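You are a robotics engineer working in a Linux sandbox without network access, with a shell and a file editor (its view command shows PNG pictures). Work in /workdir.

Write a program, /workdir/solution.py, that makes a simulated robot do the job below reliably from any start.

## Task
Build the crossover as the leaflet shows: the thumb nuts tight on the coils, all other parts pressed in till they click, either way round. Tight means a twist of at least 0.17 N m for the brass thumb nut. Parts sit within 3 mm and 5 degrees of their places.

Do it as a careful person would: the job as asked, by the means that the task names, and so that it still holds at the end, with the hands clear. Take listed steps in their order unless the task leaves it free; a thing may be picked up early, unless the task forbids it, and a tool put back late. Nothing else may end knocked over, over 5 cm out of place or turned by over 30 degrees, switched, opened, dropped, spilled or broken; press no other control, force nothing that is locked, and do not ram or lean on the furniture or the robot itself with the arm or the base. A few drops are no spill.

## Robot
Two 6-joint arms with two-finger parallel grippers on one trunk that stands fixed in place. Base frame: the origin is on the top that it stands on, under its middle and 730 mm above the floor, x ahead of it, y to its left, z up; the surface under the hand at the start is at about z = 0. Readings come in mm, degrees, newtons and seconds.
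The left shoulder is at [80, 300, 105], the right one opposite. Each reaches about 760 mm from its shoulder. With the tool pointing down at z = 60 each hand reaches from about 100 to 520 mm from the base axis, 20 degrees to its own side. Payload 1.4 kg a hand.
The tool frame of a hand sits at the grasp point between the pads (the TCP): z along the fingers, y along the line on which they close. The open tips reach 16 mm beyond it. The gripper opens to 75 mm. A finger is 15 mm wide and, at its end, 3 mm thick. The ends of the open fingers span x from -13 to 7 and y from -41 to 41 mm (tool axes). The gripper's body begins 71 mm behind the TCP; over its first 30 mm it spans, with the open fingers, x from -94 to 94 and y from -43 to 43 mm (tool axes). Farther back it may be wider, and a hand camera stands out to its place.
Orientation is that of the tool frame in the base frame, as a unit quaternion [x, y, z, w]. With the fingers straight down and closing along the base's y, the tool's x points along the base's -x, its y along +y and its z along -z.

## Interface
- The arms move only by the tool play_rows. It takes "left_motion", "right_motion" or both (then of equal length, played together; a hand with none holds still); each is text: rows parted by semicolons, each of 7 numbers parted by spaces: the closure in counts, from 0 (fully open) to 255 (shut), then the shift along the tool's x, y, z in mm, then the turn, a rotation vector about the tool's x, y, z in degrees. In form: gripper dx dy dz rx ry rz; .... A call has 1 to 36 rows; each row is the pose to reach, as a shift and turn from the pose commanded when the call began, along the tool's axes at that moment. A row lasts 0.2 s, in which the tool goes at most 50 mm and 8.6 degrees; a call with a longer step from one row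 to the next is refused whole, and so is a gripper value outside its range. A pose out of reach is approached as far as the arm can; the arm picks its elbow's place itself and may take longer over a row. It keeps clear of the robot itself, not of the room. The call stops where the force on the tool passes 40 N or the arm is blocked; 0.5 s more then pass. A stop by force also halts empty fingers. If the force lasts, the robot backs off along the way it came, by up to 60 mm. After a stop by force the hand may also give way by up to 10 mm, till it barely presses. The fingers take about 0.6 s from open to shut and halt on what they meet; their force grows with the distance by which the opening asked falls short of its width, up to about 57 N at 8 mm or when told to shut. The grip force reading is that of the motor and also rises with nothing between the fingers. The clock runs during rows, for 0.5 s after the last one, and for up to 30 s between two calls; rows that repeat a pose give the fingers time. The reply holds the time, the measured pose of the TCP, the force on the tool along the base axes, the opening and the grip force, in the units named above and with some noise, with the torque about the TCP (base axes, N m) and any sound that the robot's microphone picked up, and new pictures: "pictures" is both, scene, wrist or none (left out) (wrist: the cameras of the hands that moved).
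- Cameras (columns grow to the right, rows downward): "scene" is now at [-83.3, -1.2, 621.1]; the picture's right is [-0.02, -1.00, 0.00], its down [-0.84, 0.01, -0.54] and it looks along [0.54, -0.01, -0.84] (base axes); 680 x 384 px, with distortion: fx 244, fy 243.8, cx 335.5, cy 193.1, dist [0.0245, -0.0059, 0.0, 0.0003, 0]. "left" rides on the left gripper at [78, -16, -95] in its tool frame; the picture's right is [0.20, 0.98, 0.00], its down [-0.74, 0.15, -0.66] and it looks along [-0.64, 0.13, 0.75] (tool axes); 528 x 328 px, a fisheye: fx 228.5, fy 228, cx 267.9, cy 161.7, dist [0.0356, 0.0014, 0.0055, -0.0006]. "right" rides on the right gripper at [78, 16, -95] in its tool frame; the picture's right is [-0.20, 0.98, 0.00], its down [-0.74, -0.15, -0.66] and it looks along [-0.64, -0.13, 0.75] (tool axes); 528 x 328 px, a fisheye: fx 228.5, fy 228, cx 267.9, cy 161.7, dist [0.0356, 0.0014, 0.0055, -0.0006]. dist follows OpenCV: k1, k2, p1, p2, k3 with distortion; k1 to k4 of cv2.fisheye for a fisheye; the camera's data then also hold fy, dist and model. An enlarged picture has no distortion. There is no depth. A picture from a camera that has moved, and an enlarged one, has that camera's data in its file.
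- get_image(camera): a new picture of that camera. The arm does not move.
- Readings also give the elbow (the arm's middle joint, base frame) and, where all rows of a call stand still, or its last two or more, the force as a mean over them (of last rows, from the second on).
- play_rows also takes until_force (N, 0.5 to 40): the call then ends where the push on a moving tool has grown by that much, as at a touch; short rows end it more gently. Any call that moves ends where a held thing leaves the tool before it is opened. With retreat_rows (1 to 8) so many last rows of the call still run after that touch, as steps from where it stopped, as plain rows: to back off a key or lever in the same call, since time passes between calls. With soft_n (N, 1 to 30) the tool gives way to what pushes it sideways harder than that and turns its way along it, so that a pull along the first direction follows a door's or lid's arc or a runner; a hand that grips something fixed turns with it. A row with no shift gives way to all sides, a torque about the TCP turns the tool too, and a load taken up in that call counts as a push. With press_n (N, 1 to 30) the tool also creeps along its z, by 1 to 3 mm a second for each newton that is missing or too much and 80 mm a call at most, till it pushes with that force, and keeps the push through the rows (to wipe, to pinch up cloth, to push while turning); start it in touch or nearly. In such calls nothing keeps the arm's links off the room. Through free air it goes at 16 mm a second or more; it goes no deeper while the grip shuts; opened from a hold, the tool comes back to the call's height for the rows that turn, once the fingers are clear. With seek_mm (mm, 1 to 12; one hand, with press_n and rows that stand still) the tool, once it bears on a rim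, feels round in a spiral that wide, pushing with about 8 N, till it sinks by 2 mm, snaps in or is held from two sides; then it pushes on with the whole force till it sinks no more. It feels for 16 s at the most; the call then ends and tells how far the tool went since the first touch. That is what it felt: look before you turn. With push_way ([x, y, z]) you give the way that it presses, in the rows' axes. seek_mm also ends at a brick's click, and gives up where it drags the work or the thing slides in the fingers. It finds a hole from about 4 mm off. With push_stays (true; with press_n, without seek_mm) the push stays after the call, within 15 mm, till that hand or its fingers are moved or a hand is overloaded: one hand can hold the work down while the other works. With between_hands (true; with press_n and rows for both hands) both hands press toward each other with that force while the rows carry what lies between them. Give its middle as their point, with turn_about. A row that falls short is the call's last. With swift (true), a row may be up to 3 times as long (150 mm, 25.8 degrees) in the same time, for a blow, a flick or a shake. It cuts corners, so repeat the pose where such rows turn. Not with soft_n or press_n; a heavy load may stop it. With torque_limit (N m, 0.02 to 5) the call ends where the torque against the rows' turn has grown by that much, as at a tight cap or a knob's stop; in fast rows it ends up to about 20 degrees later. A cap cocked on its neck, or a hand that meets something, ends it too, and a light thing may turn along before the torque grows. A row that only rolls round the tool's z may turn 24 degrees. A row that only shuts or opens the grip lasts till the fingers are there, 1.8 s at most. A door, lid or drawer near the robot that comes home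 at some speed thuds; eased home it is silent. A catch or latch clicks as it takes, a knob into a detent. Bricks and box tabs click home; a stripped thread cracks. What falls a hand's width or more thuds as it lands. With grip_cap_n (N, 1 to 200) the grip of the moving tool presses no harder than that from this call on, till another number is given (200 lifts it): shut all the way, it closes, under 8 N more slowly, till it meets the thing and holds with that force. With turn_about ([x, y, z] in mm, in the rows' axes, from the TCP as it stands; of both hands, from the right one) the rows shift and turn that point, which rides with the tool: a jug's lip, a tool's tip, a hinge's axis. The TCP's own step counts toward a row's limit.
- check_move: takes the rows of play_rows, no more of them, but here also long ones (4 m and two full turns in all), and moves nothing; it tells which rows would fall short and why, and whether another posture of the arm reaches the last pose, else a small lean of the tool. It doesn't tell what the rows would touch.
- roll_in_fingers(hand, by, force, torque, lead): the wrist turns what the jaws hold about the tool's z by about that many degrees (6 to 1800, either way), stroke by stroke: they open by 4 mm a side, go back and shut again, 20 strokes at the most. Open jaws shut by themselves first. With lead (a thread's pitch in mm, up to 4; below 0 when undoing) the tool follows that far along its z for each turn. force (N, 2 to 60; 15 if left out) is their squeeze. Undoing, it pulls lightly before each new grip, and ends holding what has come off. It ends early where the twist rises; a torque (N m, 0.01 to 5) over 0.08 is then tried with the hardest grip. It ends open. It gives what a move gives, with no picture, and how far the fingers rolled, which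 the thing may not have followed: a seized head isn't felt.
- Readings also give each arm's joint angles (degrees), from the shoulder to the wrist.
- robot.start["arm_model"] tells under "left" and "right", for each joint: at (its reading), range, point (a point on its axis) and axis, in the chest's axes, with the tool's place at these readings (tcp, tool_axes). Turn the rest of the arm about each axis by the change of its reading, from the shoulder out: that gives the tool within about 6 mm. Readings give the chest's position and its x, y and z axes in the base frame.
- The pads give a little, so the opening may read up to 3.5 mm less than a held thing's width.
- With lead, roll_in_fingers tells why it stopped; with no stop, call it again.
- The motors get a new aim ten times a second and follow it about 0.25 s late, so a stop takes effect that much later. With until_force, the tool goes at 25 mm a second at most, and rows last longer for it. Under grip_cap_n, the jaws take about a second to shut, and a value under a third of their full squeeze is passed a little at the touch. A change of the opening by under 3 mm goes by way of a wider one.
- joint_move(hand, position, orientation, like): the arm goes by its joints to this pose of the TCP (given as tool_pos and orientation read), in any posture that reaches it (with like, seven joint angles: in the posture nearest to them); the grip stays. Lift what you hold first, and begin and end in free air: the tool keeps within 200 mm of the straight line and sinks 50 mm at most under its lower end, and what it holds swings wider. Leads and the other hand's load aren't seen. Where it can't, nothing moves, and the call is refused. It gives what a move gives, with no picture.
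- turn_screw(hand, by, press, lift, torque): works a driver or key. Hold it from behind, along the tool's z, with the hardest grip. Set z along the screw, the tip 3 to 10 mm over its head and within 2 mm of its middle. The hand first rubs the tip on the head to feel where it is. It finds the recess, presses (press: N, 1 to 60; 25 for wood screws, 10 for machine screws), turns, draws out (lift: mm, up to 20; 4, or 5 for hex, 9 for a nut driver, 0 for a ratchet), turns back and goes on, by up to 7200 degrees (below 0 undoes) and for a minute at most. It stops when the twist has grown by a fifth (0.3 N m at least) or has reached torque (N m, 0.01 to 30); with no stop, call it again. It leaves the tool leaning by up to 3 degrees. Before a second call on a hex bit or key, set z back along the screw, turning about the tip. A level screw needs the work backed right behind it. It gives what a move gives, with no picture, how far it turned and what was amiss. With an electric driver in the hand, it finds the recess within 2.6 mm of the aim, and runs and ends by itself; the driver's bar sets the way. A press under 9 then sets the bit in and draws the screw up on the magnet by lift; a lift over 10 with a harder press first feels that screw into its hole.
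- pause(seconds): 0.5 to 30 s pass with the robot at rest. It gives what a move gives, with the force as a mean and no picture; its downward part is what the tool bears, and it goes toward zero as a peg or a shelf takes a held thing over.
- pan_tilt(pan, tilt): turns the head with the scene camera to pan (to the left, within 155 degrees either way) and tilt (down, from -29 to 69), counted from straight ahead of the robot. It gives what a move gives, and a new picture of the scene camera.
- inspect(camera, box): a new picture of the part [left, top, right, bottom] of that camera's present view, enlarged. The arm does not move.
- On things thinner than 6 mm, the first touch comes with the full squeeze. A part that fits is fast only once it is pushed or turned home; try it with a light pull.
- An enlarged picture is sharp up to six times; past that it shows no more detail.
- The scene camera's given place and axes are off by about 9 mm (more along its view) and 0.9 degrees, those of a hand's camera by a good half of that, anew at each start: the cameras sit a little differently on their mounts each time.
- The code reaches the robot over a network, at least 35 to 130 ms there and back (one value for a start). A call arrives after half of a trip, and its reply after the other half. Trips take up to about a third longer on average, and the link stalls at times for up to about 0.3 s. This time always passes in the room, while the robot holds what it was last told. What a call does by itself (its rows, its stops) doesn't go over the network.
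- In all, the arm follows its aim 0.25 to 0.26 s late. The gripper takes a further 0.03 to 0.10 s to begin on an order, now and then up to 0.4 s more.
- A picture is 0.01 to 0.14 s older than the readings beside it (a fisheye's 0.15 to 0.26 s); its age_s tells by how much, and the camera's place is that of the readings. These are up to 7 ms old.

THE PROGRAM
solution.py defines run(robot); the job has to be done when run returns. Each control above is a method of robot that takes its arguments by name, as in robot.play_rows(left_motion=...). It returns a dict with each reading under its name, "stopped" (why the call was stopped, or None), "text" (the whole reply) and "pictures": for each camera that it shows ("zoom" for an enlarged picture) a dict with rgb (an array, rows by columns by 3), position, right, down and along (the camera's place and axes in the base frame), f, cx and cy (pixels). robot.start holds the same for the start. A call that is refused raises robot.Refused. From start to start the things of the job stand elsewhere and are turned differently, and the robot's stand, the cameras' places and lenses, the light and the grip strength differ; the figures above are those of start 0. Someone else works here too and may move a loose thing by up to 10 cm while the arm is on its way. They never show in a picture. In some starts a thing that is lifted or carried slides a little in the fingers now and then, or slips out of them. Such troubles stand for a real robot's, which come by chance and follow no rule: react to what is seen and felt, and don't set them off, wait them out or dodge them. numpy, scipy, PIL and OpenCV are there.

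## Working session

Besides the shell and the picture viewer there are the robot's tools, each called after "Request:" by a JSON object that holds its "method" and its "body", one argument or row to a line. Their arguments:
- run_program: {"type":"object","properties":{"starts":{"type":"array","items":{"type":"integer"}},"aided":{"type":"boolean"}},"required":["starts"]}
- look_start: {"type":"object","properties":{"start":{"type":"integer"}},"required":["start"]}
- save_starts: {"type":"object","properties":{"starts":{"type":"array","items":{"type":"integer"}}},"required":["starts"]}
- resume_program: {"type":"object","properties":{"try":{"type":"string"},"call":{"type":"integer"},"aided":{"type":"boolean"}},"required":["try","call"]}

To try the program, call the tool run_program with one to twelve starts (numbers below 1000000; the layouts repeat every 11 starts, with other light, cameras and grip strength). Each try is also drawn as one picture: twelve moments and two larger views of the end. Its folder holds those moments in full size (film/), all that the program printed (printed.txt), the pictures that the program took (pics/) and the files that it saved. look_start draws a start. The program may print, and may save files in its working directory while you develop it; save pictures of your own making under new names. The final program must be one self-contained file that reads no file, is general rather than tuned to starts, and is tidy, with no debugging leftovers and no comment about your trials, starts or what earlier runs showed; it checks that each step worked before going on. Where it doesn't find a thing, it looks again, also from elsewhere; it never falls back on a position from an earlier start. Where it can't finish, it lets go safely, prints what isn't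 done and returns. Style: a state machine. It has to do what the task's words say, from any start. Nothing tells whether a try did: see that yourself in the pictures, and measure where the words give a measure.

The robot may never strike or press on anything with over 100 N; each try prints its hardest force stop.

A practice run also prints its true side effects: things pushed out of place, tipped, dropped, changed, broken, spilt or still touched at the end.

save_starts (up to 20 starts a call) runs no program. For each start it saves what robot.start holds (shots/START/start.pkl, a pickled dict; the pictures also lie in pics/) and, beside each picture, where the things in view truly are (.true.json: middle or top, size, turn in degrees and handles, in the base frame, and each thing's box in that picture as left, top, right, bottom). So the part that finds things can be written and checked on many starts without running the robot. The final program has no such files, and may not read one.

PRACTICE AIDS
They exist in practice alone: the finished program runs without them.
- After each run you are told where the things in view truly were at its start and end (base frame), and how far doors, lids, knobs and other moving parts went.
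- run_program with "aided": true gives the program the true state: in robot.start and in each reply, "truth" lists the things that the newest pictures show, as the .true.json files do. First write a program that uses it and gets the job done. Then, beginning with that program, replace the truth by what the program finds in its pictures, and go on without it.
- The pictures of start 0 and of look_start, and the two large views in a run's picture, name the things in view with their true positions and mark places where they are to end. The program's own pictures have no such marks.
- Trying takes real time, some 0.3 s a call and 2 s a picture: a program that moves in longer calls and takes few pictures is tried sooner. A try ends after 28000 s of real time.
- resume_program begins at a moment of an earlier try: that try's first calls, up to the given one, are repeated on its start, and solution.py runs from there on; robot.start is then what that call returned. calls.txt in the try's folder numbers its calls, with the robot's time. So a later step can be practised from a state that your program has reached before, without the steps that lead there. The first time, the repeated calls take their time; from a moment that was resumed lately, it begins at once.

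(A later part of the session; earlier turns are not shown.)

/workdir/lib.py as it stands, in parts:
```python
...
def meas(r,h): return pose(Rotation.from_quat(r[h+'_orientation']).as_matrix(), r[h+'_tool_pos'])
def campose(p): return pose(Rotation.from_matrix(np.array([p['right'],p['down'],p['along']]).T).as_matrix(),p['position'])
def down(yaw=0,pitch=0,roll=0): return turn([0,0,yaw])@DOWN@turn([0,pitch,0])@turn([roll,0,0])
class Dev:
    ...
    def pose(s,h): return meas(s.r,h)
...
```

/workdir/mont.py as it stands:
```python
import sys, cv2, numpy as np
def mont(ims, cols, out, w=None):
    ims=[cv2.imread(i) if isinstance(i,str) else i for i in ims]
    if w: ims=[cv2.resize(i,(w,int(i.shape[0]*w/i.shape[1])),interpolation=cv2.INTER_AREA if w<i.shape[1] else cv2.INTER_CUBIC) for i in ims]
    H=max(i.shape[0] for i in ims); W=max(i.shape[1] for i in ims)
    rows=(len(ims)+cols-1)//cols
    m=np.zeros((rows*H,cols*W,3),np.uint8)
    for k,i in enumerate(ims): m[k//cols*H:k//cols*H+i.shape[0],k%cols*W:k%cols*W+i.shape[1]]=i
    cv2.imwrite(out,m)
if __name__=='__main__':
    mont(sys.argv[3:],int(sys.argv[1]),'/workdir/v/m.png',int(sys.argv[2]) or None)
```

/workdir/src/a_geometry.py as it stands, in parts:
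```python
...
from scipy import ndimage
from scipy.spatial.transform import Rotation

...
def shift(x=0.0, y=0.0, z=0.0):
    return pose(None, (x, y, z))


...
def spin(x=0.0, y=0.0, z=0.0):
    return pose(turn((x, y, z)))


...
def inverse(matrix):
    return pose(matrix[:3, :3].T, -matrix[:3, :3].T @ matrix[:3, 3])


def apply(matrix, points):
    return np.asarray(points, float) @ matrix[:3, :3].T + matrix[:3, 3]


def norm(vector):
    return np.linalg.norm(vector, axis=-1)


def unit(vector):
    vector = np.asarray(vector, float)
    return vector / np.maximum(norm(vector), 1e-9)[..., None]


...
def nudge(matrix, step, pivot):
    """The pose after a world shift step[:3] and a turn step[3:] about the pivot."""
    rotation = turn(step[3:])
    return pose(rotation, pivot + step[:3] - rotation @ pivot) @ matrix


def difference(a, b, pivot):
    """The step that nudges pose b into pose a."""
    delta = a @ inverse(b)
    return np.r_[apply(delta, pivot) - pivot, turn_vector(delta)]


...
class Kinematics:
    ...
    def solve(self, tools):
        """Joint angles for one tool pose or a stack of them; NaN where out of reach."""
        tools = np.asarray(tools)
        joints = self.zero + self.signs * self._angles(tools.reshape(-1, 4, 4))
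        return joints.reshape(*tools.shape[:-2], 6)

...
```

View /workdir/v/m.png

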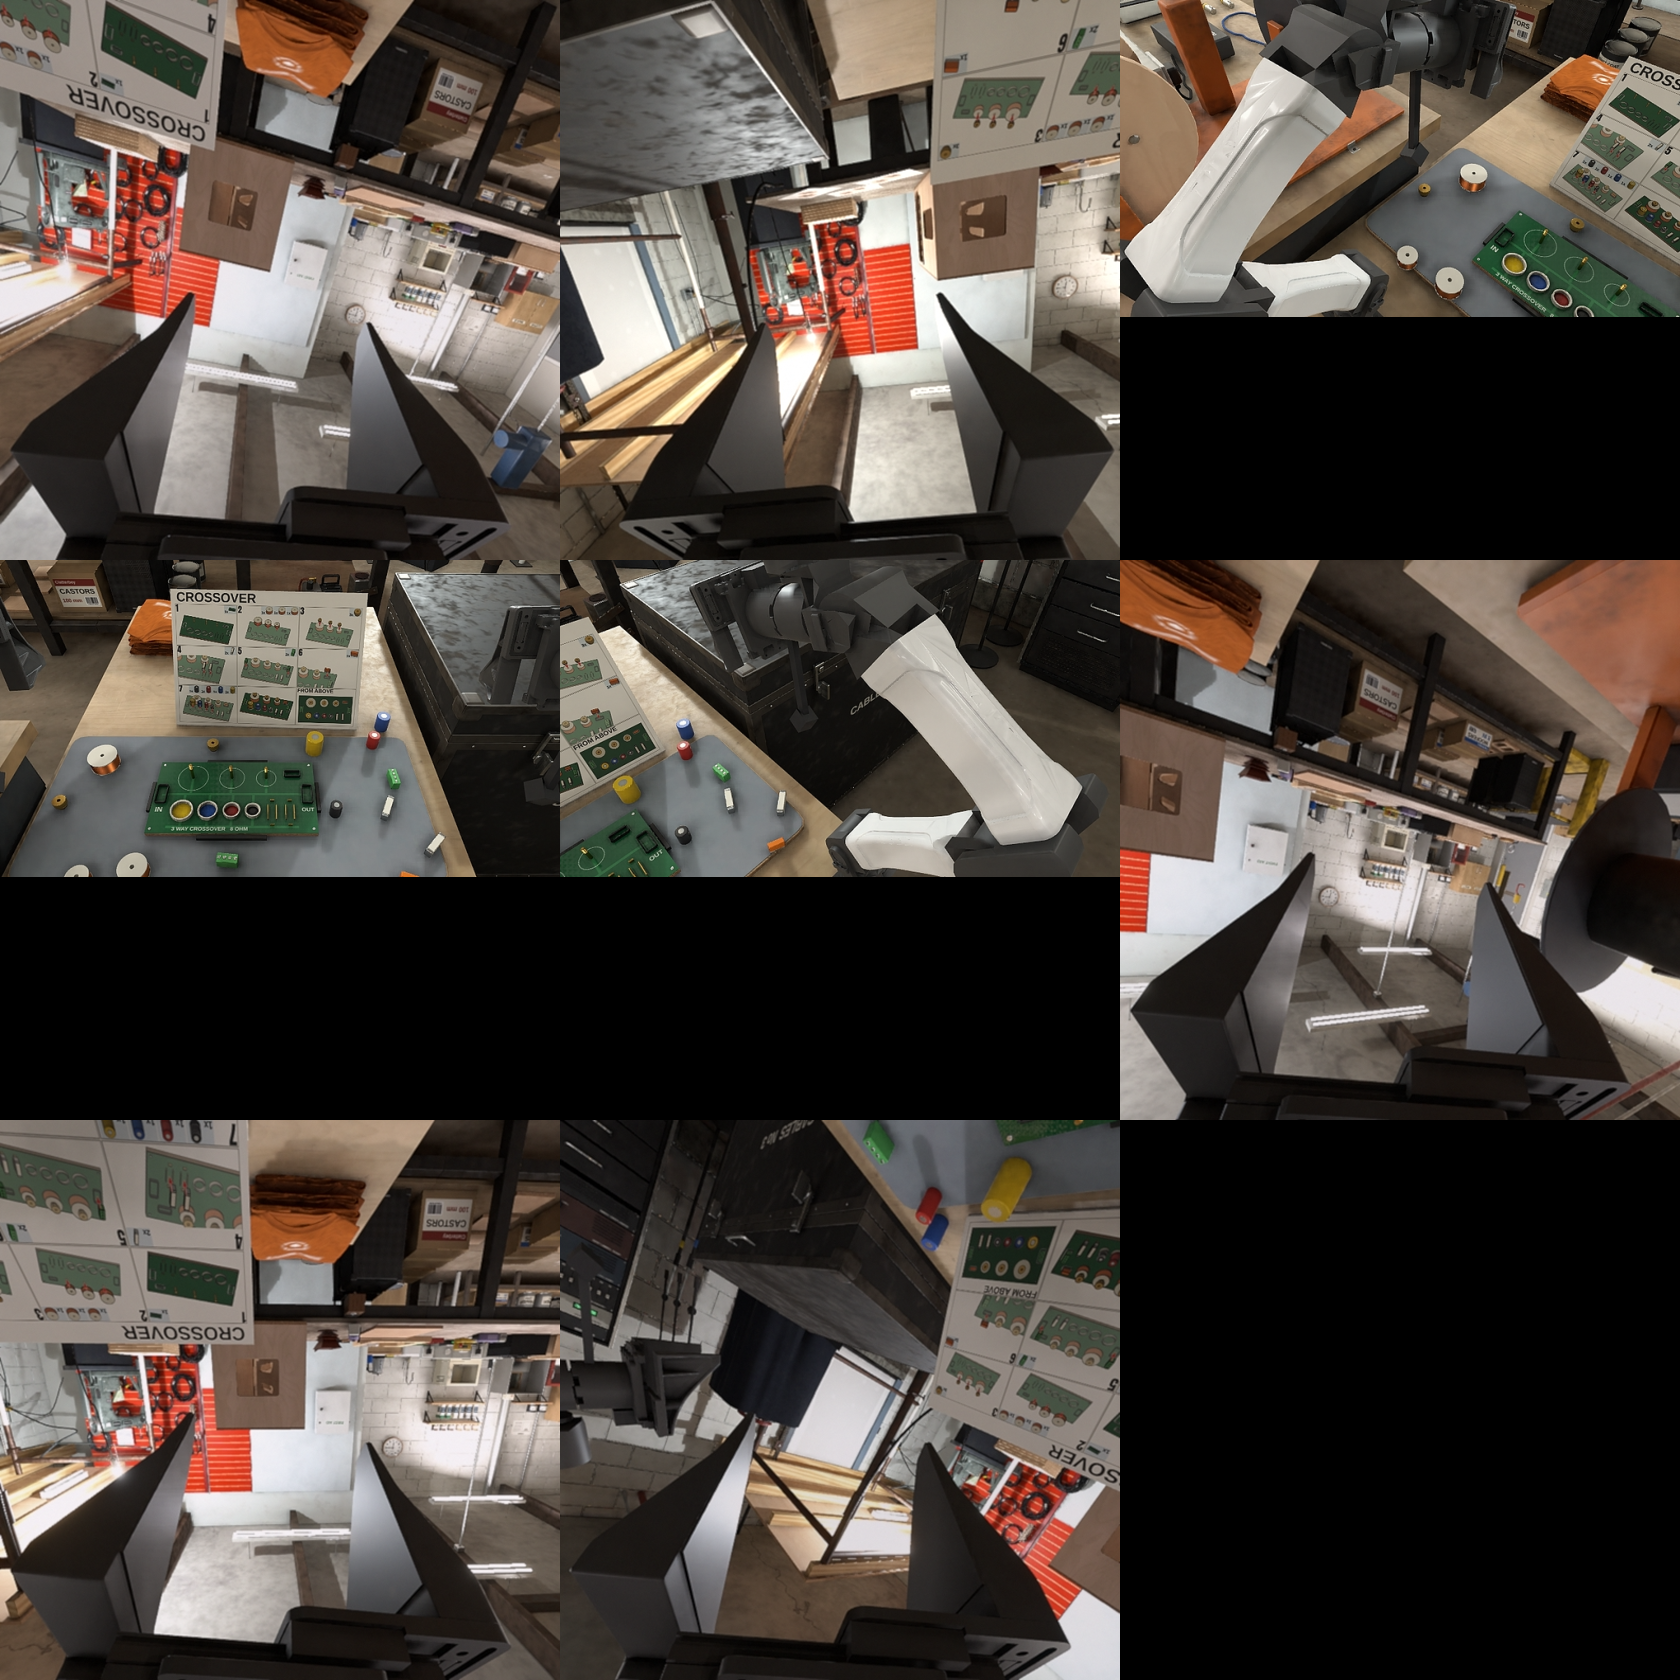

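```bash
cd /workdir; ls runs/008_start0/pics/; python3 mont.py 2 900 runs/008_start0/pics/*scene.png runs/008_start0/pics/000_left.png runs/008_start0/pics/000_right.png
```

```text
000_left.json
000_left.png
000_right.json
000_right.png
000_scene.json
000_scene.png
002_zoom.json
002_zoom.png
005_zoom.json
005_zoom.png
006_scene.json
006_scene.png
007_zoom.json
007_zoom.png
008_scene.json
008_scene.png
009_zoom.json
009_zoom.png
010_scene.json
010_scene.png
011_zoom.json
011_zoom.png
013_zoom.json
013_zoom.png
015_zoom.json
015_zoom.png
018_zoom.json
018_zoom.png
```

View /workdir/v/m.png

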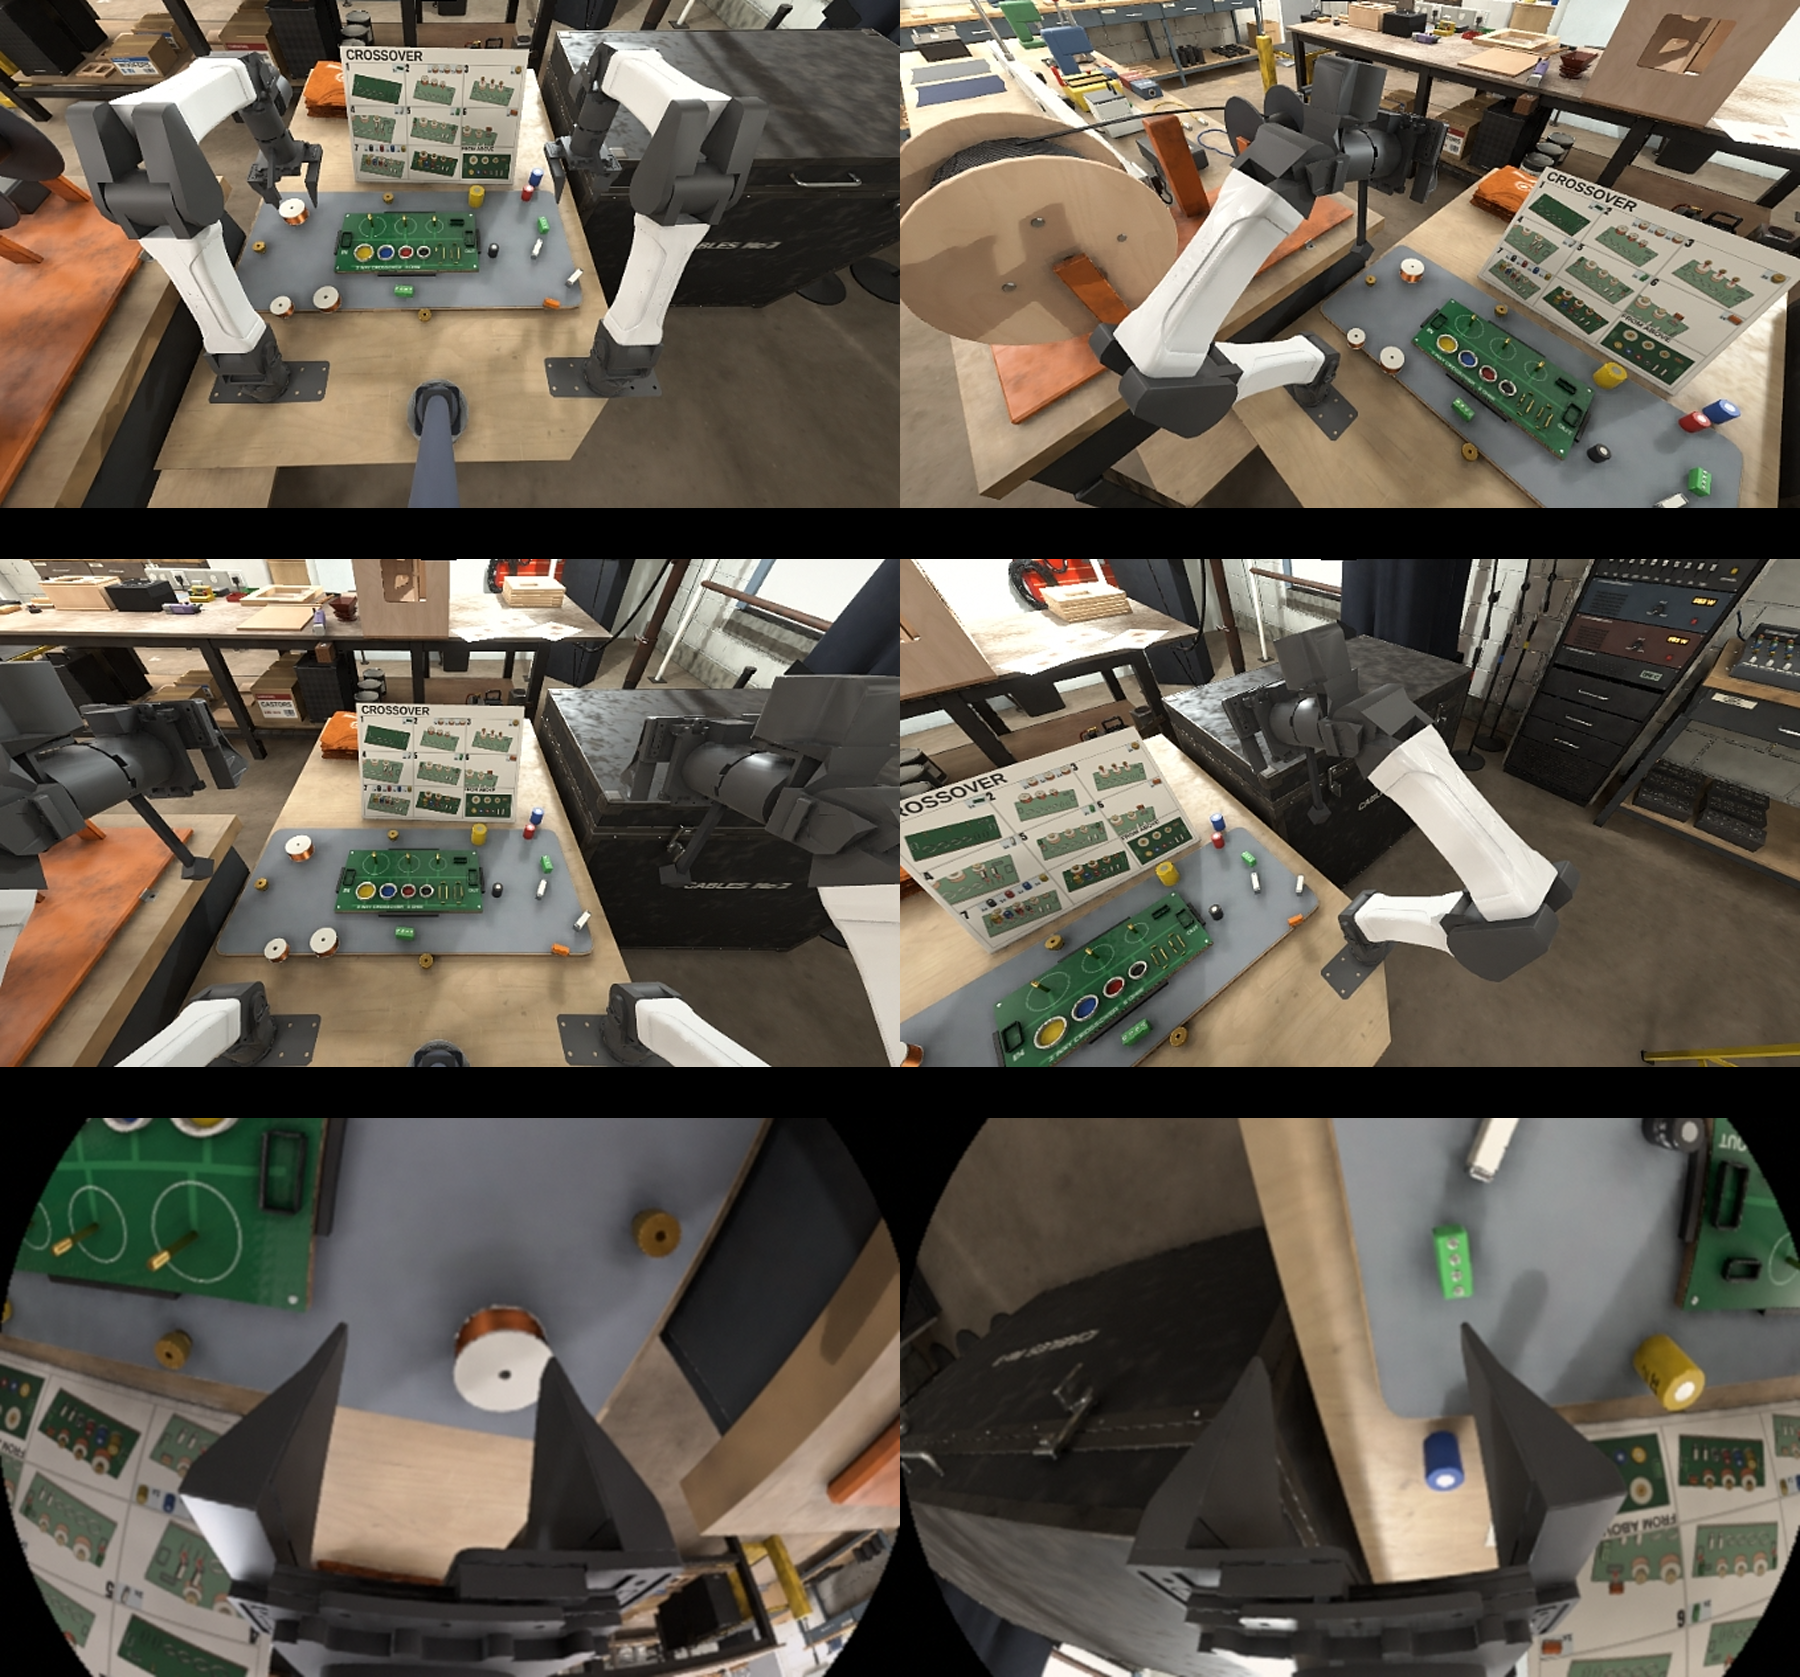

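```bash
cd /workdir; cat > t.py <<'EOF'
from lib import *
def ray(f,u,v):
    p=json.load(open(f)); K=np.array([[p['f'],0,p['cx']],[0,p.get('fy',p['f']),p['cy']],[0,0,1.]]); pt=np.array([[[u,v]]],float)
    if p.get('model')=='fisheye': n=cv2.fisheye.undistortPoints(pt,K,np.array(p['dist']))
    else: n=cv2.undistortPoints(pt,K,np.array(p.get('dist',[0,0,0,0,0.])))
    C=campose(p); return C[:3,3],unit(C[:3,:3]@np.r_[n.ravel(),1])
def tri(*rs):
    A=sum(np.eye(3)-np.outer(d,d) for o,d in rs); b=sum((np.eye(3)-np.outer(d,d))@o for o,d in rs); x=np.linalg.solve(A,b); return x,[round(norm(np.cross(x-o,d)),1) for o,d in rs]
def onz(r,z): return r[0]+r[1]*(z-r[0][2])/r[1][2]
D='runs/008_start0/pics/'; s=680/900; w=528/900
S8=lambda u,v: ray(D+'008_scene.json',u*s,(v-559)*s); L=lambda u,v: ray(D+'000_left.json',u*w,(v-1118)*w); R=lambda u,v: ray(D+'000_right.json',(u-900)*w,(v-1118)*w)
print('bench corner',tri(S8(240,815),L(702,1535)), tri(S8(240,815),L(702,1535),ray(D+'006_scene.json',366.4,162.4)))
print('bench low',tri(S8(243,832),L(681,1482)))
print('bench edge', [onz(S8(*p),170) for p in ((240,815),(100,1020))])
print('leaflet foot',onz(S8(362,821),0),onz(S8(517,824),0))
z=528/560
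Z2=lambda u,v: ray(D+'002_zoom.json',u*z,v*z); Z5=lambda u,v: ray(D+'005_zoom.json',(u-560)*z,v*z); Z15=lambda u,v: ray(D+'015_zoom.json',u*z,(v-1120)*z)
print('leaf top',tri(S8(355,705),Z2(215,150),Z15(255,1343)),tri(S8(522,706),Z5(930,170)))
print('case far',tri(S8(548,690),Z5(830,160)))
print('case near',tri(S8(600,800),Z5(700,0)), tri(S8(600,800),ray(D+'018_zoom.json',(822-560)*z,(1257-1120)*z)))
print('mat',[onz(S8(*p),11) for p in ((217,950),(275,829),(592,955),(565,828))],'table',[onz(S8(*p),0) for p in ((630,975),(565,825),(212,970),(275,815))])
EOF
python3 t.py
```

```text
bench corner (array([473.74, 473.14, 102.54]), [np.float64(7.6), np.float64(7.6)]) (array([473.94, 474.62, 101.11]), [np.float64(6.5), np.float64(8.7), np.float64(2.2)])
bench low (array([484.78, 496.25,  40.32]), [np.float64(13.9), np.float64(13.9)])
bench edge [array([397.61, 414.53, 170.  ]), array([ 39.28, 425.73, 170.  ])]
leaflet foot [543.68 224.3    0.  ] [ 532.22 -198.29    0.  ]
leaf top (array([706.48, 215.02, 240.51]), [np.float64(16.7), np.float64(9.4), np.float64(7.4)]) (array([ 688.04, -194.01,  261.78]), [np.float64(1.0), np.float64(1.0)])
case far (array([ 998.89, -351.65,  163.86]), [np.float64(2.2), np.float64(2.2)])
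case near (array([ 501.9 , -379.37,  125.8 ]), [np.float64(12.1), np.float64(12.1)]) (array([ 449.87, -352.52,  128.86]), [np.float64(25.6), np.float64(25.6)])
mat [array([190.11, 435.54,  11.  ]), array([504.29, 441.92,  11.  ]), array([ 179.24, -281.77,   11.  ]), array([ 507.42, -318.35,   11.  ])] table [array([ 147.78, -344.7 ,    0.  ]), array([ 528.53, -326.84,    0.  ]), array([157.54, 433.84,   0.  ]), array([567.  , 469.02,   0.  ])]
```

```bash
cd /workdir; cat > t.py <<'EOF'
from lib import *
f='runs/002_start0/pics/002_zoom'; p=json.load(open(f+'.json')); im=cv2.imread(f+'.png')
K=np.array([[p['f'],0,p['cx']],[0,p['f'],p['cy']],[0,0,1.]])
obj=np.array([[80,155,0],[80,-155,0],[-80,-155,0],[-80,155,0.]]); px=np.array([[82,81],[594,78],[611,305],[37,310.]])
ok,r,t=cv2.solvePnP(obj,px,K,None); C=inverse(pose(cv2.Rodrigues(r)[0],t.ravel())); print(C[:3,3]+[357,65,19],p['position'],cv2.projectPoints(obj,r,t,K,None)[0].reshape(-1,2)-px)
def onz(u,v,z):
    d=C[:3,:3]@np.linalg.solve(K,[u,v,1]); return C[:3,3]+d*(z-C[2,3])/d[2]
s=4.5
ys,xs=np.meshgrid(170-np.arange(340*s)/s,95-np.arange(190*s)/s)
uv=cv2.projectPoints(np.stack([xs,ys,0*xs],-1).reshape(-1,3),r,t,K,None)[0].reshape(*xs.shape,2).astype(np.float32)
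o=cv2.remap(im,uv[...,0],uv[...,1],cv2.INTER_CUBIC)
for y in range(-160,161,20):
    u=int((170-y)*s); cv2.line(o,(u,0),(u,12),(0,255,255),1); cv2.putText(o,str(y),(u-14,26),0,.45,(0,255,255))
    for x in range(-80,81,20): cv2.circle(o,(u,int((95-x)*s)),1,(255,0,255),-1)
for x in range(-80,81,20): cv2.putText(o,str(x),(2,int((95-x)*s)+4),0,.45,(0,255,255))
cv2.imwrite('v/m.png',o)
EOF
python3 t.py
```

```text
[-70.04  -9.97 617.84] [-83.3, -1.2, 621.1] [[ 0.52  0.02]
 [-0.7  -0.31]
 [ 0.46  0.35]
 [-0.3  -0.09]]
```

View /workdir/v/m.png

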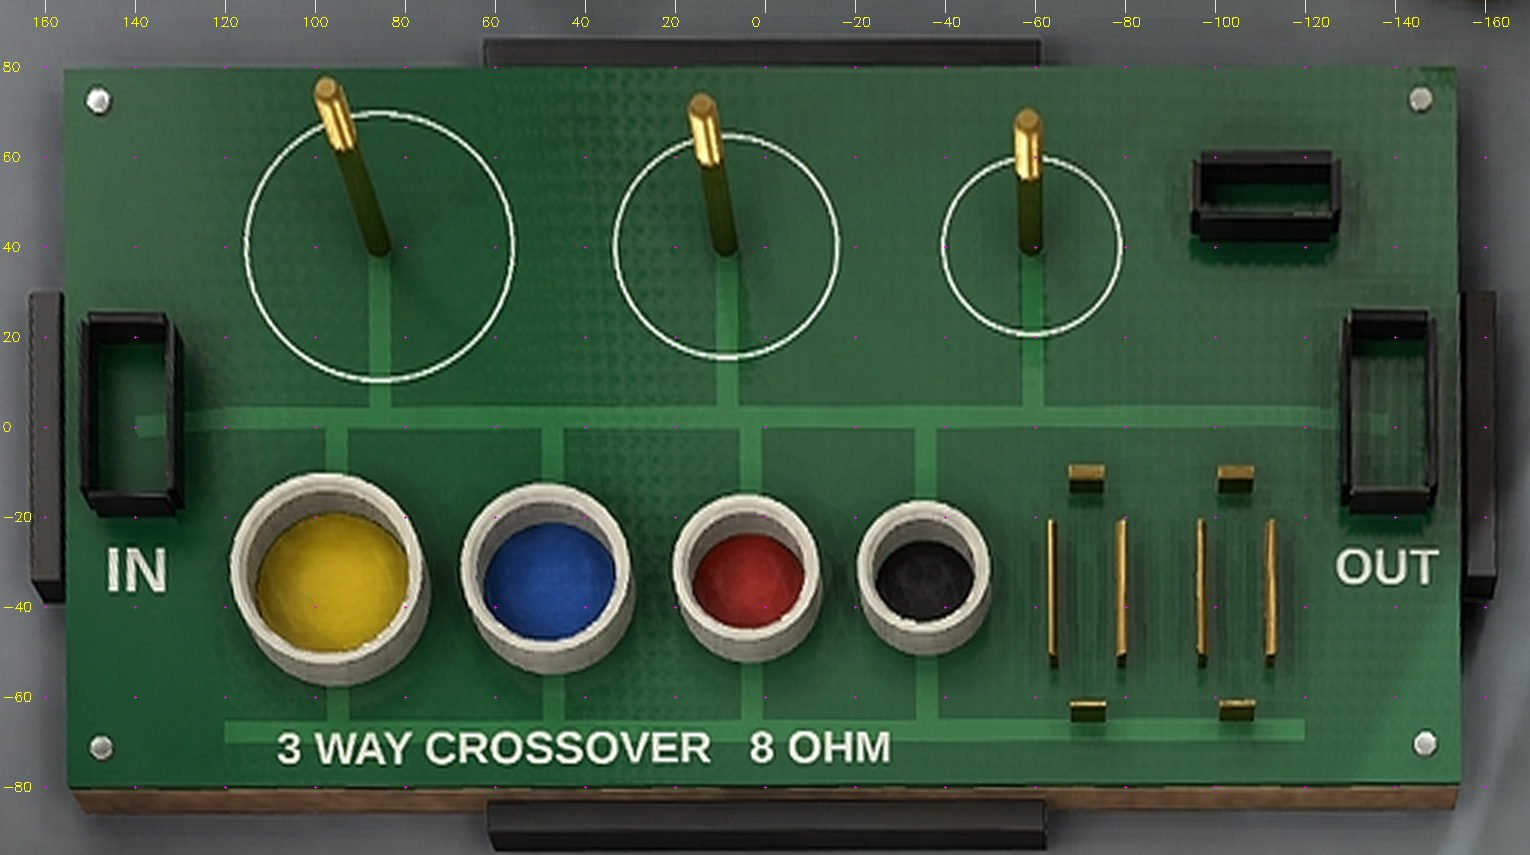

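```bash
cd /workdir; sed -i 's/^from scipy.spatial.transform import Rotation/from scipy.spatial import ConvexHull\nfrom scipy.spatial.transform import Rotation/' src/a_geometry.py
cat > src/b_solids.py <<'EOF'


# ----------------------------------------------------------------------------
# Solids: what the things are made of, for predicting pictures and clearances.
# ----------------------------------------------------------------------------

class Hull:
    """The convex hull of some points."""

    def __init__(self, material, points):
        self.material = material
        self.points = np.array(points, float)
        self.planes = np.unique(ConvexHull(self.points).equations.round(5), axis=0)
        on = np.abs(self.points @ self.planes[:, :3].T + self.planes[:, 3]) < 0.02
        pairs = np.argwhere(np.triu(on.astype(int) @ on.T >= 2, 1))
        self.edges = self.points[pairs]
        self.centre = (self.points.min(0) + self.points.max(0)) / 2
        self.bound = norm(self.points - self.centre).max()

    def hit(self, eye, rays):
        """Distance along each ray to the surface, and the normal there."""
        slope = rays @ self.planes[:, :3].T
        with np.errstate(divide="ignore", invalid="ignore"):
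            reach = -(self.planes[:, :3] @ eye + self.planes[:, 3]) / slope
        entering = np.where(slope < 0, reach, -np.inf)
        near, far = entering.max(1), np.where(slope >= 0, reach, np.inf).min(1)
        return np.where((near <= far) & (near > 0), near, np.inf), self.planes[entering.argmax(1), :3]

    def outline(self, eye):
        return self.edges

    def distance(self, points):
        return (points @ self.planes[:, :3].T + self.planes[:, 3]).max(-1)


class Drum:
    """An upright cylinder, a tube if it has a bore."""

    def __init__(self, material, radius, low, high, at=(0, 0), bore=0.0):
        self.material, self.radius, self.bore = material, radius, bore
        self.low, self.high = low, high
        self.centre = np.r_[at, (low + high) / 2]
        self.bound = np.hypot(radius, (high - low) / 2)
        self.points = np.vstack([self._rim(radius, z, 16)[:-1] for z in (low, high)])
        rims = [self._rim(r, z, int(np.clip(5 * r, 16, 120)))
                for r in filter(None, (radius, bore))
                for z in ([high] if high - low < 0.3 else [low, high])]
        self.edges = np.concatenate([np.stack([rim[:-1], rim[1:]], 1) for rim in rims])

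    def _rim(self, radius, z, count):
        angles = np.linspace(0, 2 * np.pi, count + 1)
        return np.c_[self.centre[:2] + radius * np.c_[np.cos(angles), np.sin(angles)], 0 * angles + z]

    def hit(self, eye, rays):
        start, flat = eye[:2] - self.centre[:2], rays[:, :2]
        square = np.maximum((flat ** 2).sum(1), 1e-12)
        closest = -(flat @ start) / square
        with np.errstate(divide="ignore", invalid="ignore"):
            outer, inner = (np.sqrt(closest ** 2 - (start @ start - r ** 2) / square)
                            for r in (self.radius, self.bore))
            ends = (np.array([[self.low], [self.high]]) - eye[2]) / rays[:, 2]
        near = np.maximum(closest - outer, ends.min(0))
        far = np.minimum(closest + outer, ends.max(0))
        in_bore = (np.abs(near - closest) < inner) & (self.bore > 0)
        near = np.where(in_bore, closest + inner, near)
        radial = np.c_[unit(start + np.nan_to_num(near)[:, None] * flat), 0 * near]
        normal = np.where((near == ends.min(0))[:, None], -np.sign(rays[:, 2:]) * Z,
                          np.where(in_bore[:, None], -radial, radial))
        return np.where((near <= far) & (near > 0), near, np.inf), normal

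    def outline(self, eye):
        away = eye[:2] - self.centre[:2]
        if norm(away) <= self.radius or self.high - self.low < 0.3:
            return self.edges
        angles = np.arctan2(away[1], away[0]) + np.array([-1, 1]) * np.arccos(self.radius / norm(away))
        sides = self.centre[:2] + self.radius * np.c_[np.cos(angles), np.sin(angles)]
        return np.concatenate([self.edges, [[[*side, self.low], [*side, self.high]] for side in sides]])

    def distance(self, points):
        offset = points - self.centre
        return np.maximum(norm(offset[..., :2]) - self.radius,
                          np.abs(offset[..., 2]) - (self.high - self.low) / 2)


def box(material, size, low, high, at=(0, 0), bevel=0.0):
    half = np.r_[size, high - low] / 2
    corners = np.array(list(itertools.product((-1, 1), repeat=3)))
    cuts = bevel * (1 - np.eye(3)) if bevel else np.zeros((1, 3))
    return Hull(material, np.vstack([corners * (half - cut) for cut in cuts]) + np.r_[at, (low + high) / 2])


@dataclass
class Body:
    """Solids at a pose."""
    solids: list
    pose: np.ndarray

    def distance(self, points):
        local = apply(inverse(self.pose), points)
        return np.min([solid.distance(local) for solid in self.solids], axis=0)


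def cast(bodies, eye, rays):
    """What each ray meets first: depth, body number, material number and normal."""
    depth = np.full(len(rays), np.inf)
    owner, material = np.full((2, len(rays)), -1)
    normal = np.zeros((len(rays), 3))
    for number, body in enumerate(bodies):
        local_eye, local_rays = apply(inverse(body.pose), eye), rays @ body.pose[:3, :3]
        for solid in body.solids:
            way = solid.centre - local_eye
            chosen = np.flatnonzero((local_rays @ way) ** 2 >= way @ way - solid.bound ** 2)
            if len(chosen):
                reach, facing = solid.hit(local_eye, local_rays[chosen])
                nearer = reach < depth[chosen]
                chosen = chosen[nearer]
                depth[chosen], owner[chosen] = reach[nearer], number
                material[chosen] = MATERIALS.index(solid.material)
                normal[chosen] = facing[nearer] @ body.pose[:3, :3].T
    return depth, owner, material, normal
EOF
cat > src/d_vision.py <<'EOF'


# ----------------------------------------------------------------------------
# Pictures, and fitting a body's pose to the edges in them.
# ----------------------------------------------------------------------------

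def camera_pose(picture):
    axes = np.array([picture["right"], picture["down"], picture["along"]]).T
    return pose(Rotation.from_matrix(axes).as_matrix(), picture["position"])


class View:
    """An undistorted picture in log colours, with its camera's pose."""

    def __init__(self, picture, camera):
        self.pose = camera
        self.f, self.middle = picture["f"], np.array([picture["cx"], picture["cy"]])
        self.rgb = np.asarray(picture["rgb"])
        self.size = np.array(self.rgb.shape[1::-1])
        self.colours = np.log(self.rgb.astype(np.float32) + 10)
        self._blurred = {}

    @property
    def eye(self):
        return self.pose[:3, 3]

    def project(self, points):
        local = apply(inverse(self.pose), points)
        return self.middle + self.f * local[..., :2] / np.maximum(local[..., 2:], 1.0)

    def rays(self, pixels):
        flat = (np.asarray(pixels) - self.middle) / self.f
        return unit(np.concatenate([flat, np.ones_like(flat[..., :1])], -1)) @ self.pose[:3, :3].T

    def inside(self, pixels, border=2):
        return ((pixels >= border) & (pixels <= self.size - 1 - border)).all(-1)

    def sample(self, pixels, blur):
        if blur not in self._blurred:
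            self._blurred[blur] = cv2.GaussianBlur(self.colours, (0, 0), blur)
        return cv2.remap(self._blurred[blur], pixels.astype(np.float32), None, cv2.INTER_LINEAR,
                         borderMode=cv2.BORDER_REPLICATE)


@dataclass
class Edges:
    """Points on a body's visible edges, with the colour step expected across each."""
    points: np.ndarray
    pixels: np.ndarray
    normals: np.ndarray
    steps: np.ndarray
    creases: np.ndarray


def visible_edges(view, body, others, spacing):
    eye = apply(inverse(body.pose), view.eye)
    segments = np.concatenate([solid.outline(eye) for solid in body.solids])
    along = segments[:, 1] - segments[:, 0]
    ends = view.project(apply(body.pose, segments))
    lengths = np.minimum(norm(ends[:, 1] - ends[:, 0]), 2000)
    total = np.cumsum(lengths)
    marks = np.arange(spacing / 2, total[-1], spacing)
    index = np.searchsorted(total, marks)
    points = segments[index, 1] - along[index] * ((total[index] - marks) / lengths[index])[:, None]
    pixels = view.project(apply(body.pose, points))
    seen = view.inside(pixels, 4)
    points, pixels, index = points[seen], pixels[seen], index[seen]
    tangent = unit(view.project(apply(body.pose, points + 0.1 * unit(along[index]))) - pixels)
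    normals = np.c_[tangent[:, 1], -tangent[:, 0]]
    rays = view.rays(np.vstack([pixels - 0.25 * normals, pixels + 0.25 * normals]))
    depth, owner, material, facing = (a.reshape(2, len(points), *a.shape[1:])
                                      for a in cast([body, *others], view.eye, rays))
    distance = norm(points - eye)
    slack = 0.3 + distance / view.f
    visible = (((owner == 0) & (np.abs(depth - distance) < 4 * slack)).any(0)
               & (depth > distance - 4 * slack).all(0) & (material >= 0).all(0))
    shade = COLOURS[material] + 0.45 * (facing[..., 2:] - 1)
    steps = shade[1] - shade[0]
    creases = material[0] == material[1]
    keep = visible & np.where(creases, (facing[0] * facing[1]).sum(1) < 0.5, norm(steps) > 0.25)
    return Edges(points[keep], pixels[keep], normals[keep], steps[keep], creases[keep])


def edge_strength(change, edges):
    """How well changes of colour match the expected steps. Hue counts more than brightness."""
    steps = edges.steps[:, None]
    light, expected_light = change.mean(-1), steps.mean(-1)
    hue, expected_hue = change - light[..., None], steps - expected_light[..., None]
    size = np.sqrt(6 * (expected_hue ** 2).sum(-1) + expected_light ** 2) + 1e-6
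    match = (6 * (hue * expected_hue).sum(-1) + light * expected_light) / size
    actual = np.sqrt(6 * (hue ** 2).sum(-1) + light ** 2) + 1e-6
    match = np.maximum(match, 0) ** 2 / actual / np.maximum(size, 0.5)
    return np.where(edges.creases[:, None], np.minimum(np.abs(light), 0.2), match)


def edge_profiles(view, edges, step, count=12):
    """Edge strength at offsets along each edge's normal."""
    offsets = step * np.arange(-count - 1, count + 2)
    line = view.sample(edges.pixels[:, None] + offsets[:, None] * edges.normals[:, None], 0.3 + 0.5 * step)
    return offsets[1:-1], edge_strength(line[:, 2:] - line[:, :-2], edges)


def best_shift(view, edges, reach, step):
    """The shift of the whole outline in the picture that meets most edges."""
    offsets, strength = edge_profiles(view, edges, step, int(1.5 * reach / step) + 1)
    grid = np.arange(-reach, reach + 1, step)
    shifts = np.stack(np.meshgrid(grid, grid), -1).reshape(-1, 2)
    moved = edges.pixels[:, None] + shifts
    across = step * edges.normals[:, None]
    blur = 0.3 + 0.5 * step
    change = view.sample(moved + across, blur) - view.sample(moved - across, blur)
    return shifts[np.minimum(edge_strength(change, edges), 0.5).sum(0).argmax()]


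def information(shift_spread, turn_spread, axes=np.eye(3)):
    """Weight matrix of a pose known to these spreads along and about the axes."""
    weight = np.zeros((6, 6))
    weight[:3, :3] = axes @ np.diag(np.ones(3) / np.square(shift_spread)) @ axes.T
    weight[3:, 3:] = axes @ np.diag(np.ones(3) / np.square(turn_spread)) @ axes.T
    return weight


@dataclass
class Fit:
    pose: np.ndarray
    support: float
    weight: np.ndarray
    count: int


def fit_pose(view, body, others, prior, steps, spacing=5.0, expected=None):
    """Move the body until its edges lie on those of the picture.

    prior weighs the departure from the expected pose, by default the first one.
    steps are the pixel sizes of the search, from coarse to fine.
    """
    now = body.pose
    expected = now if expected is None else expected
    result = Fit(now, 0.0, np.zeros((6, 6)), 0)
    for step in steps:
        edges = visible_edges(view, Body(body.solids, now), others, spacing)
        if len(edges.points) < 12:
            return Fit(now, 0.0, np.zeros((6, 6)), 0)
        offsets, strength = edge_profiles(view, edges, step)
        peak = (strength[:, 1:-1] >= strength[:, :-2]) & (strength[:, 1:-1] > strength[:, 2:])
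        curve = np.minimum(strength[:, :-2] - 2 * strength[:, 1:-1] + strength[:, 2:], -1e-6)
        places = offsets[1:-1] + step * np.clip((strength[:, :-2] - strength[:, 2:]) / (2 * curve), -0.5, 0.5)
        merit = peak * np.minimum(strength[:, 1:-1], 0.6) ** 2
        for spread in step * np.array([5, 4, 3, 2.2, 1.6, 1.2]):
            points, pivot = apply(now, edges.points), now[:3, 3]
            pixels = view.project(points)
            gaps = places - ((pixels - edges.pixels) * edges.normals).sum(1)[:, None]
            share = merit * np.exp(-0.5 * (gaps / spread) ** 2)
            share /= share.sum(1, keepdims=True) + 0.006
            trust = share.sum(1)
            local = apply(inverse(view.pose), points)
            gradient = np.c_[edges.normals, -(edges.normals * local[:, :2]).sum(1) / local[:, 2]]
            gradient = (gradient * view.f / local[:, 2:]) @ view.pose[:3, :3].T
            jacobian = np.c_[gradient, np.radians(np.cross(points - pivot, gradient))]
            scale = min(1.0, 60 / len(points)) / (0.5 * spread) ** 2
            weight = scale * (jacobian.T * trust) @ jacobian
            pull = scale * jacobian.T @ (share * gaps).sum(1) + prior @ difference(expected, now, pivot)
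            now = nudge(now, np.linalg.solve(weight + prior, pull), pivot)
        result = Fit(now, float(trust[~edges.creases].mean()), weight, len(points))
    return result
EOF
cat > src/c_things.py <<'EOF'


# ----------------------------------------------------------------------------
# The kit. The board's frame lies in the middle of its top: x away from the
# robot, y to the left. A part's frame lies in its middle, z up.
# ----------------------------------------------------------------------------

PALETTE = {
    "mat": (112, 116, 124), "wood": (165, 130, 95), "board": (25, 90, 48), "trace": (45, 125, 70),
    "white": (195, 190, 185), "black": (35, 33, 35), "brass": (160, 120, 45), "copper": (130, 62, 28),
    "steel": (160, 158, 155), "green": (75, 160, 80), "orange": (220, 110, 30), "yellow": (185, 150, 25),
    "blue": (35, 70, 160), "red": (165, 38, 38), "finger": (48, 46, 48),
}
MATERIALS = list(PALETTE)
COLOURS = np.log(np.array(list(PALETTE.values()), float) + 10)
EOF
cat > boardmodel.py <<'EOF'
P0=dict(sx=40,s1=85,s2=8,s3=-60,sr=2.7,sh=15,cr=0.7,cw=1.0,rx=-37,r1=95,r2=47,r3=3,r4=-36,ri=1.0,rw=3.5,rh=8,kx=-38,k1=-72,k2=-105,kw=7.5,kt=1.6,kl=30,kh=4,ke=26,kew=8,
 tx=0,ty=139,tg=1,tw=2,th=7,fx=48.5,fy=-112,t1=2,t2=-68,tt=4.5,qx=72,qy=147,qr=2.5)
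def make(p):
    from types import SimpleNamespace; p=SimpleNamespace(**p)
    S=[box('board',(160,310),-1.6,0),box('wood',(160,310),-8,-1.6)]
    for y,r,h in ((p.s1,29,30),(p.s2,24,26),(p.s3,19,22)):
        S+=[Drum('brass',p.sr,h+p.sh-12,h+p.sh,(p.sx,y)),Drum('white',r+p.cr+p.cw/2,0,.06,(p.sx,y),r+p.cr-p.cw/2),box('trace',(p.sx-p.t1,p.tt),0,.03,((p.sx+p.t1)/2,y))]
    for y,r,m in ((p.r1,17,'yellow'),(p.r2,14.5,'blue'),(p.r3,12,'red'),(p.r4,10.5,'black')):
        S+=[Drum('white',r+p.ri+p.rw,0,p.rh,(p.rx,y),r+p.ri),Drum(m,r+p.ri,0,.1,(p.rx,y)),box('trace',(p.t1-p.t2,p.tt),0,.03,((p.t2+p.t1)/2,y))]
    for y in (p.k1,p.k2):
        for s in (-1,1): S+=[box('brass',(p.kl,p.kt),0,p.kh,(p.kx,y+s*p.kw)),box('brass',(p.kt,p.kew),0,p.kh,(p.kx+s*p.ke,y))]
    for x,y,a,b in ((p.tx,p.ty,36,16),(p.tx,-p.ty,36,16),(p.fx,p.fy,10,28)):
        a+=2*p.tg; b+=2*p.tg
        for s in (-1,1): S+=[box('black',(a+2*p.tw,p.tw),0,p.th,(x,y+s*(b+p.tw)/2)),box('black',(p.tw,b),0,p.th,(x+s*(a+p.tw)/2,y))]
    S+=[box('trace',(p.tt,240),0,.03,(x,0)) for x in (p.t1,p.t2)]
    S+=[Drum('steel',p.qr,0,.8,(a*p.qx,b*p.qy)) for a in (-1,1) for b in (-1,1)]
    return S
MAT=[box('mat',(330,740),-19,-8),box('wood',(1500,900),-40,-19)]+[box('black',(6,124),-8,0,(s*84,0)) for s in (-1,1)]+[box('black',(64,6),-8,0,(0,s*159)) for s in (-1,1)]
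EOF
cat > lib2.py <<'EOF'
from lib import *
for _f in sorted(glob.glob('/workdir/src/[b-d]_*.py')): exec(compile(open(_f).read(),_f,'exec'))
from mont import mont
def draw(view,body,others=(),sp=3,im=None,col=(255,0,255),z=1):
    if im is None: im=cv2.resize(np.ascontiguousarray(view.rgb[:,:,::-1]),None,fx=z,fy=z,interpolation=cv2.INTER_CUBIC)
    e=visible_edges(view,body,list(others),sp)
    for p,c in zip(e.pixels,e.creases):
        q=(p+.5)*z-.5; im[int(round(q[1])),int(round(q[0]))]=(255,255,0) if c else col
    return im
EOF
cat > t.py <<'EOF'
from lib2 import *
exec(open('boardmodel.py').read())
B=shift(357,65,19); S=make(P0); out=[]; ims=[]
for run in ('005_start3','005_start9'):
  L=pickle.load(open(f'/workdir/runs/{run}/log.pkl','rb'))
  for n,a,r,c,last in L:
    if n!='inspect': continue
    pic=r['pictures']['zoom']; v=View(pic,camera_pose(pic)); t=time.time(); best=None
    for rot in (-3,0,3):
        v.pose=camera_pose(pic)@spin(0,0,rot)
        e=visible_edges(v,Body(S,B),[Body(MAT,B)],14); d=best_shift(v,e,48,4)
        v.pose=v.pose@spin(*np.degrees([d[1]/v.f,-d[0]/v.f,0]))
        f=fit_pose(v,Body(S,B),[Body(MAT,B)],information(30,5),(3,2),8)
        if best is None or f.support>best[0].support: best=(f,B@inverse(f.pose)@v.pose)
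    v.pose=best[1]; f=fit_pose(v,Body(S,B),[Body(MAT,B)],information(30,5),(2,1,.7),4); v.pose=B@inverse(f.pose)@v.pose
    out.append((run,a['camera'],pic,v.pose,last,f.support))
    if len(out)%6==0: print(a['camera'],round(time.time()-t,2),round(f.support,2),f.count,difference(v.pose,camera_pose(pic),v.eye))
    if len(out) in (3,30): ims.append(draw(v,Body(S,B),[Body(MAT,B)],z=1.7))
print(np.sort([o[-1] for o in out]))
pickle.dump(out,open('v/views.pkl','wb')); mont(ims,2,'v/m.png')
EOF
python3 t.py
```

```text
left 1.18 0.63 2560 [-3.87 -4.22 -4.82 -2.44 -0.58  0.22]
left 1.43 0.59 2733 [-9.96 -0.2  -3.37 -2.42 -0.55  1.34]
left 1.09 0.61 2061 [-3.11 -1.86 -7.07 -2.43  0.12  1.54]
right 1.27 0.84 2466 [-3.3   8.93 -5.47 -1.78 -0.7   0.45]
right 0.9 0.67 1928 [-10.7    2.17  -9.45   0.32  -2.21  -2.04]
right 1.24 0.84 2647 [-6.55  6.33 -6.4  -1.17 -0.67 -0.09]
right 1.86 0.57 2713 [ 0.48 -5.45 -6.55 -0.51 -1.58 -0.69]
left 1.93 0.59 4000 [-6.87 -1.03  0.12 -1.48  0.31 -2.31]
left 1.59 0.62 3425 [-1.66  2.02 -1.85 -0.87  0.82 -1.67]
left 1.38 0.77 3060 [-2.15  3.64 -0.02 -1.67  0.45 -1.36]
left 0.89 0.48 1795 [ 0.36 -0.1  -5.44 -0.7   1.52 -1.03]
right 1.1 0.79 2374 [12.11 -5.05 -6.73 -0.57  0.83 -0.85]
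right 1.21 0.63 2688 [-6.92  5.3  -3.58 -1.87 -0.38 -1.03]
right 1.12 0.64 2444 [10.49  1.82 -4.03 -0.72  0.52 -0.78]
[0.38 0.45 0.47 0.48 0.5  0.52 0.52 0.52 0.52 0.54 0.55 0.56 0.57 0.57 0.58 0.59 0.59 0.59 0.59 0.6  0.6  0.61 0.61 0.62 0.62 0.62 0.63 0.63 0.63 0.63 0.63 0.64 0.64 0.65 0.65 0.65 0.66 0.66 0.67
 0.67 0.67 0.67 0.68 0.68 0.68 0.68 0.7  0.7  0.71 0.72 0.74 0.74 0.75 0.75 0.75 0.75 0.75 0.76 0.76 0.76 0.77 0.77 0.77 0.78 0.78 0.79 0.79 0.8  0.8  0.8  0.8  0.8  0.81 0.82 0.82 0.82 0.82 0.83
 0.83 0.83 0.83 0.83 0.83 0.84 0.84 0.84 0.86 0.88]
```

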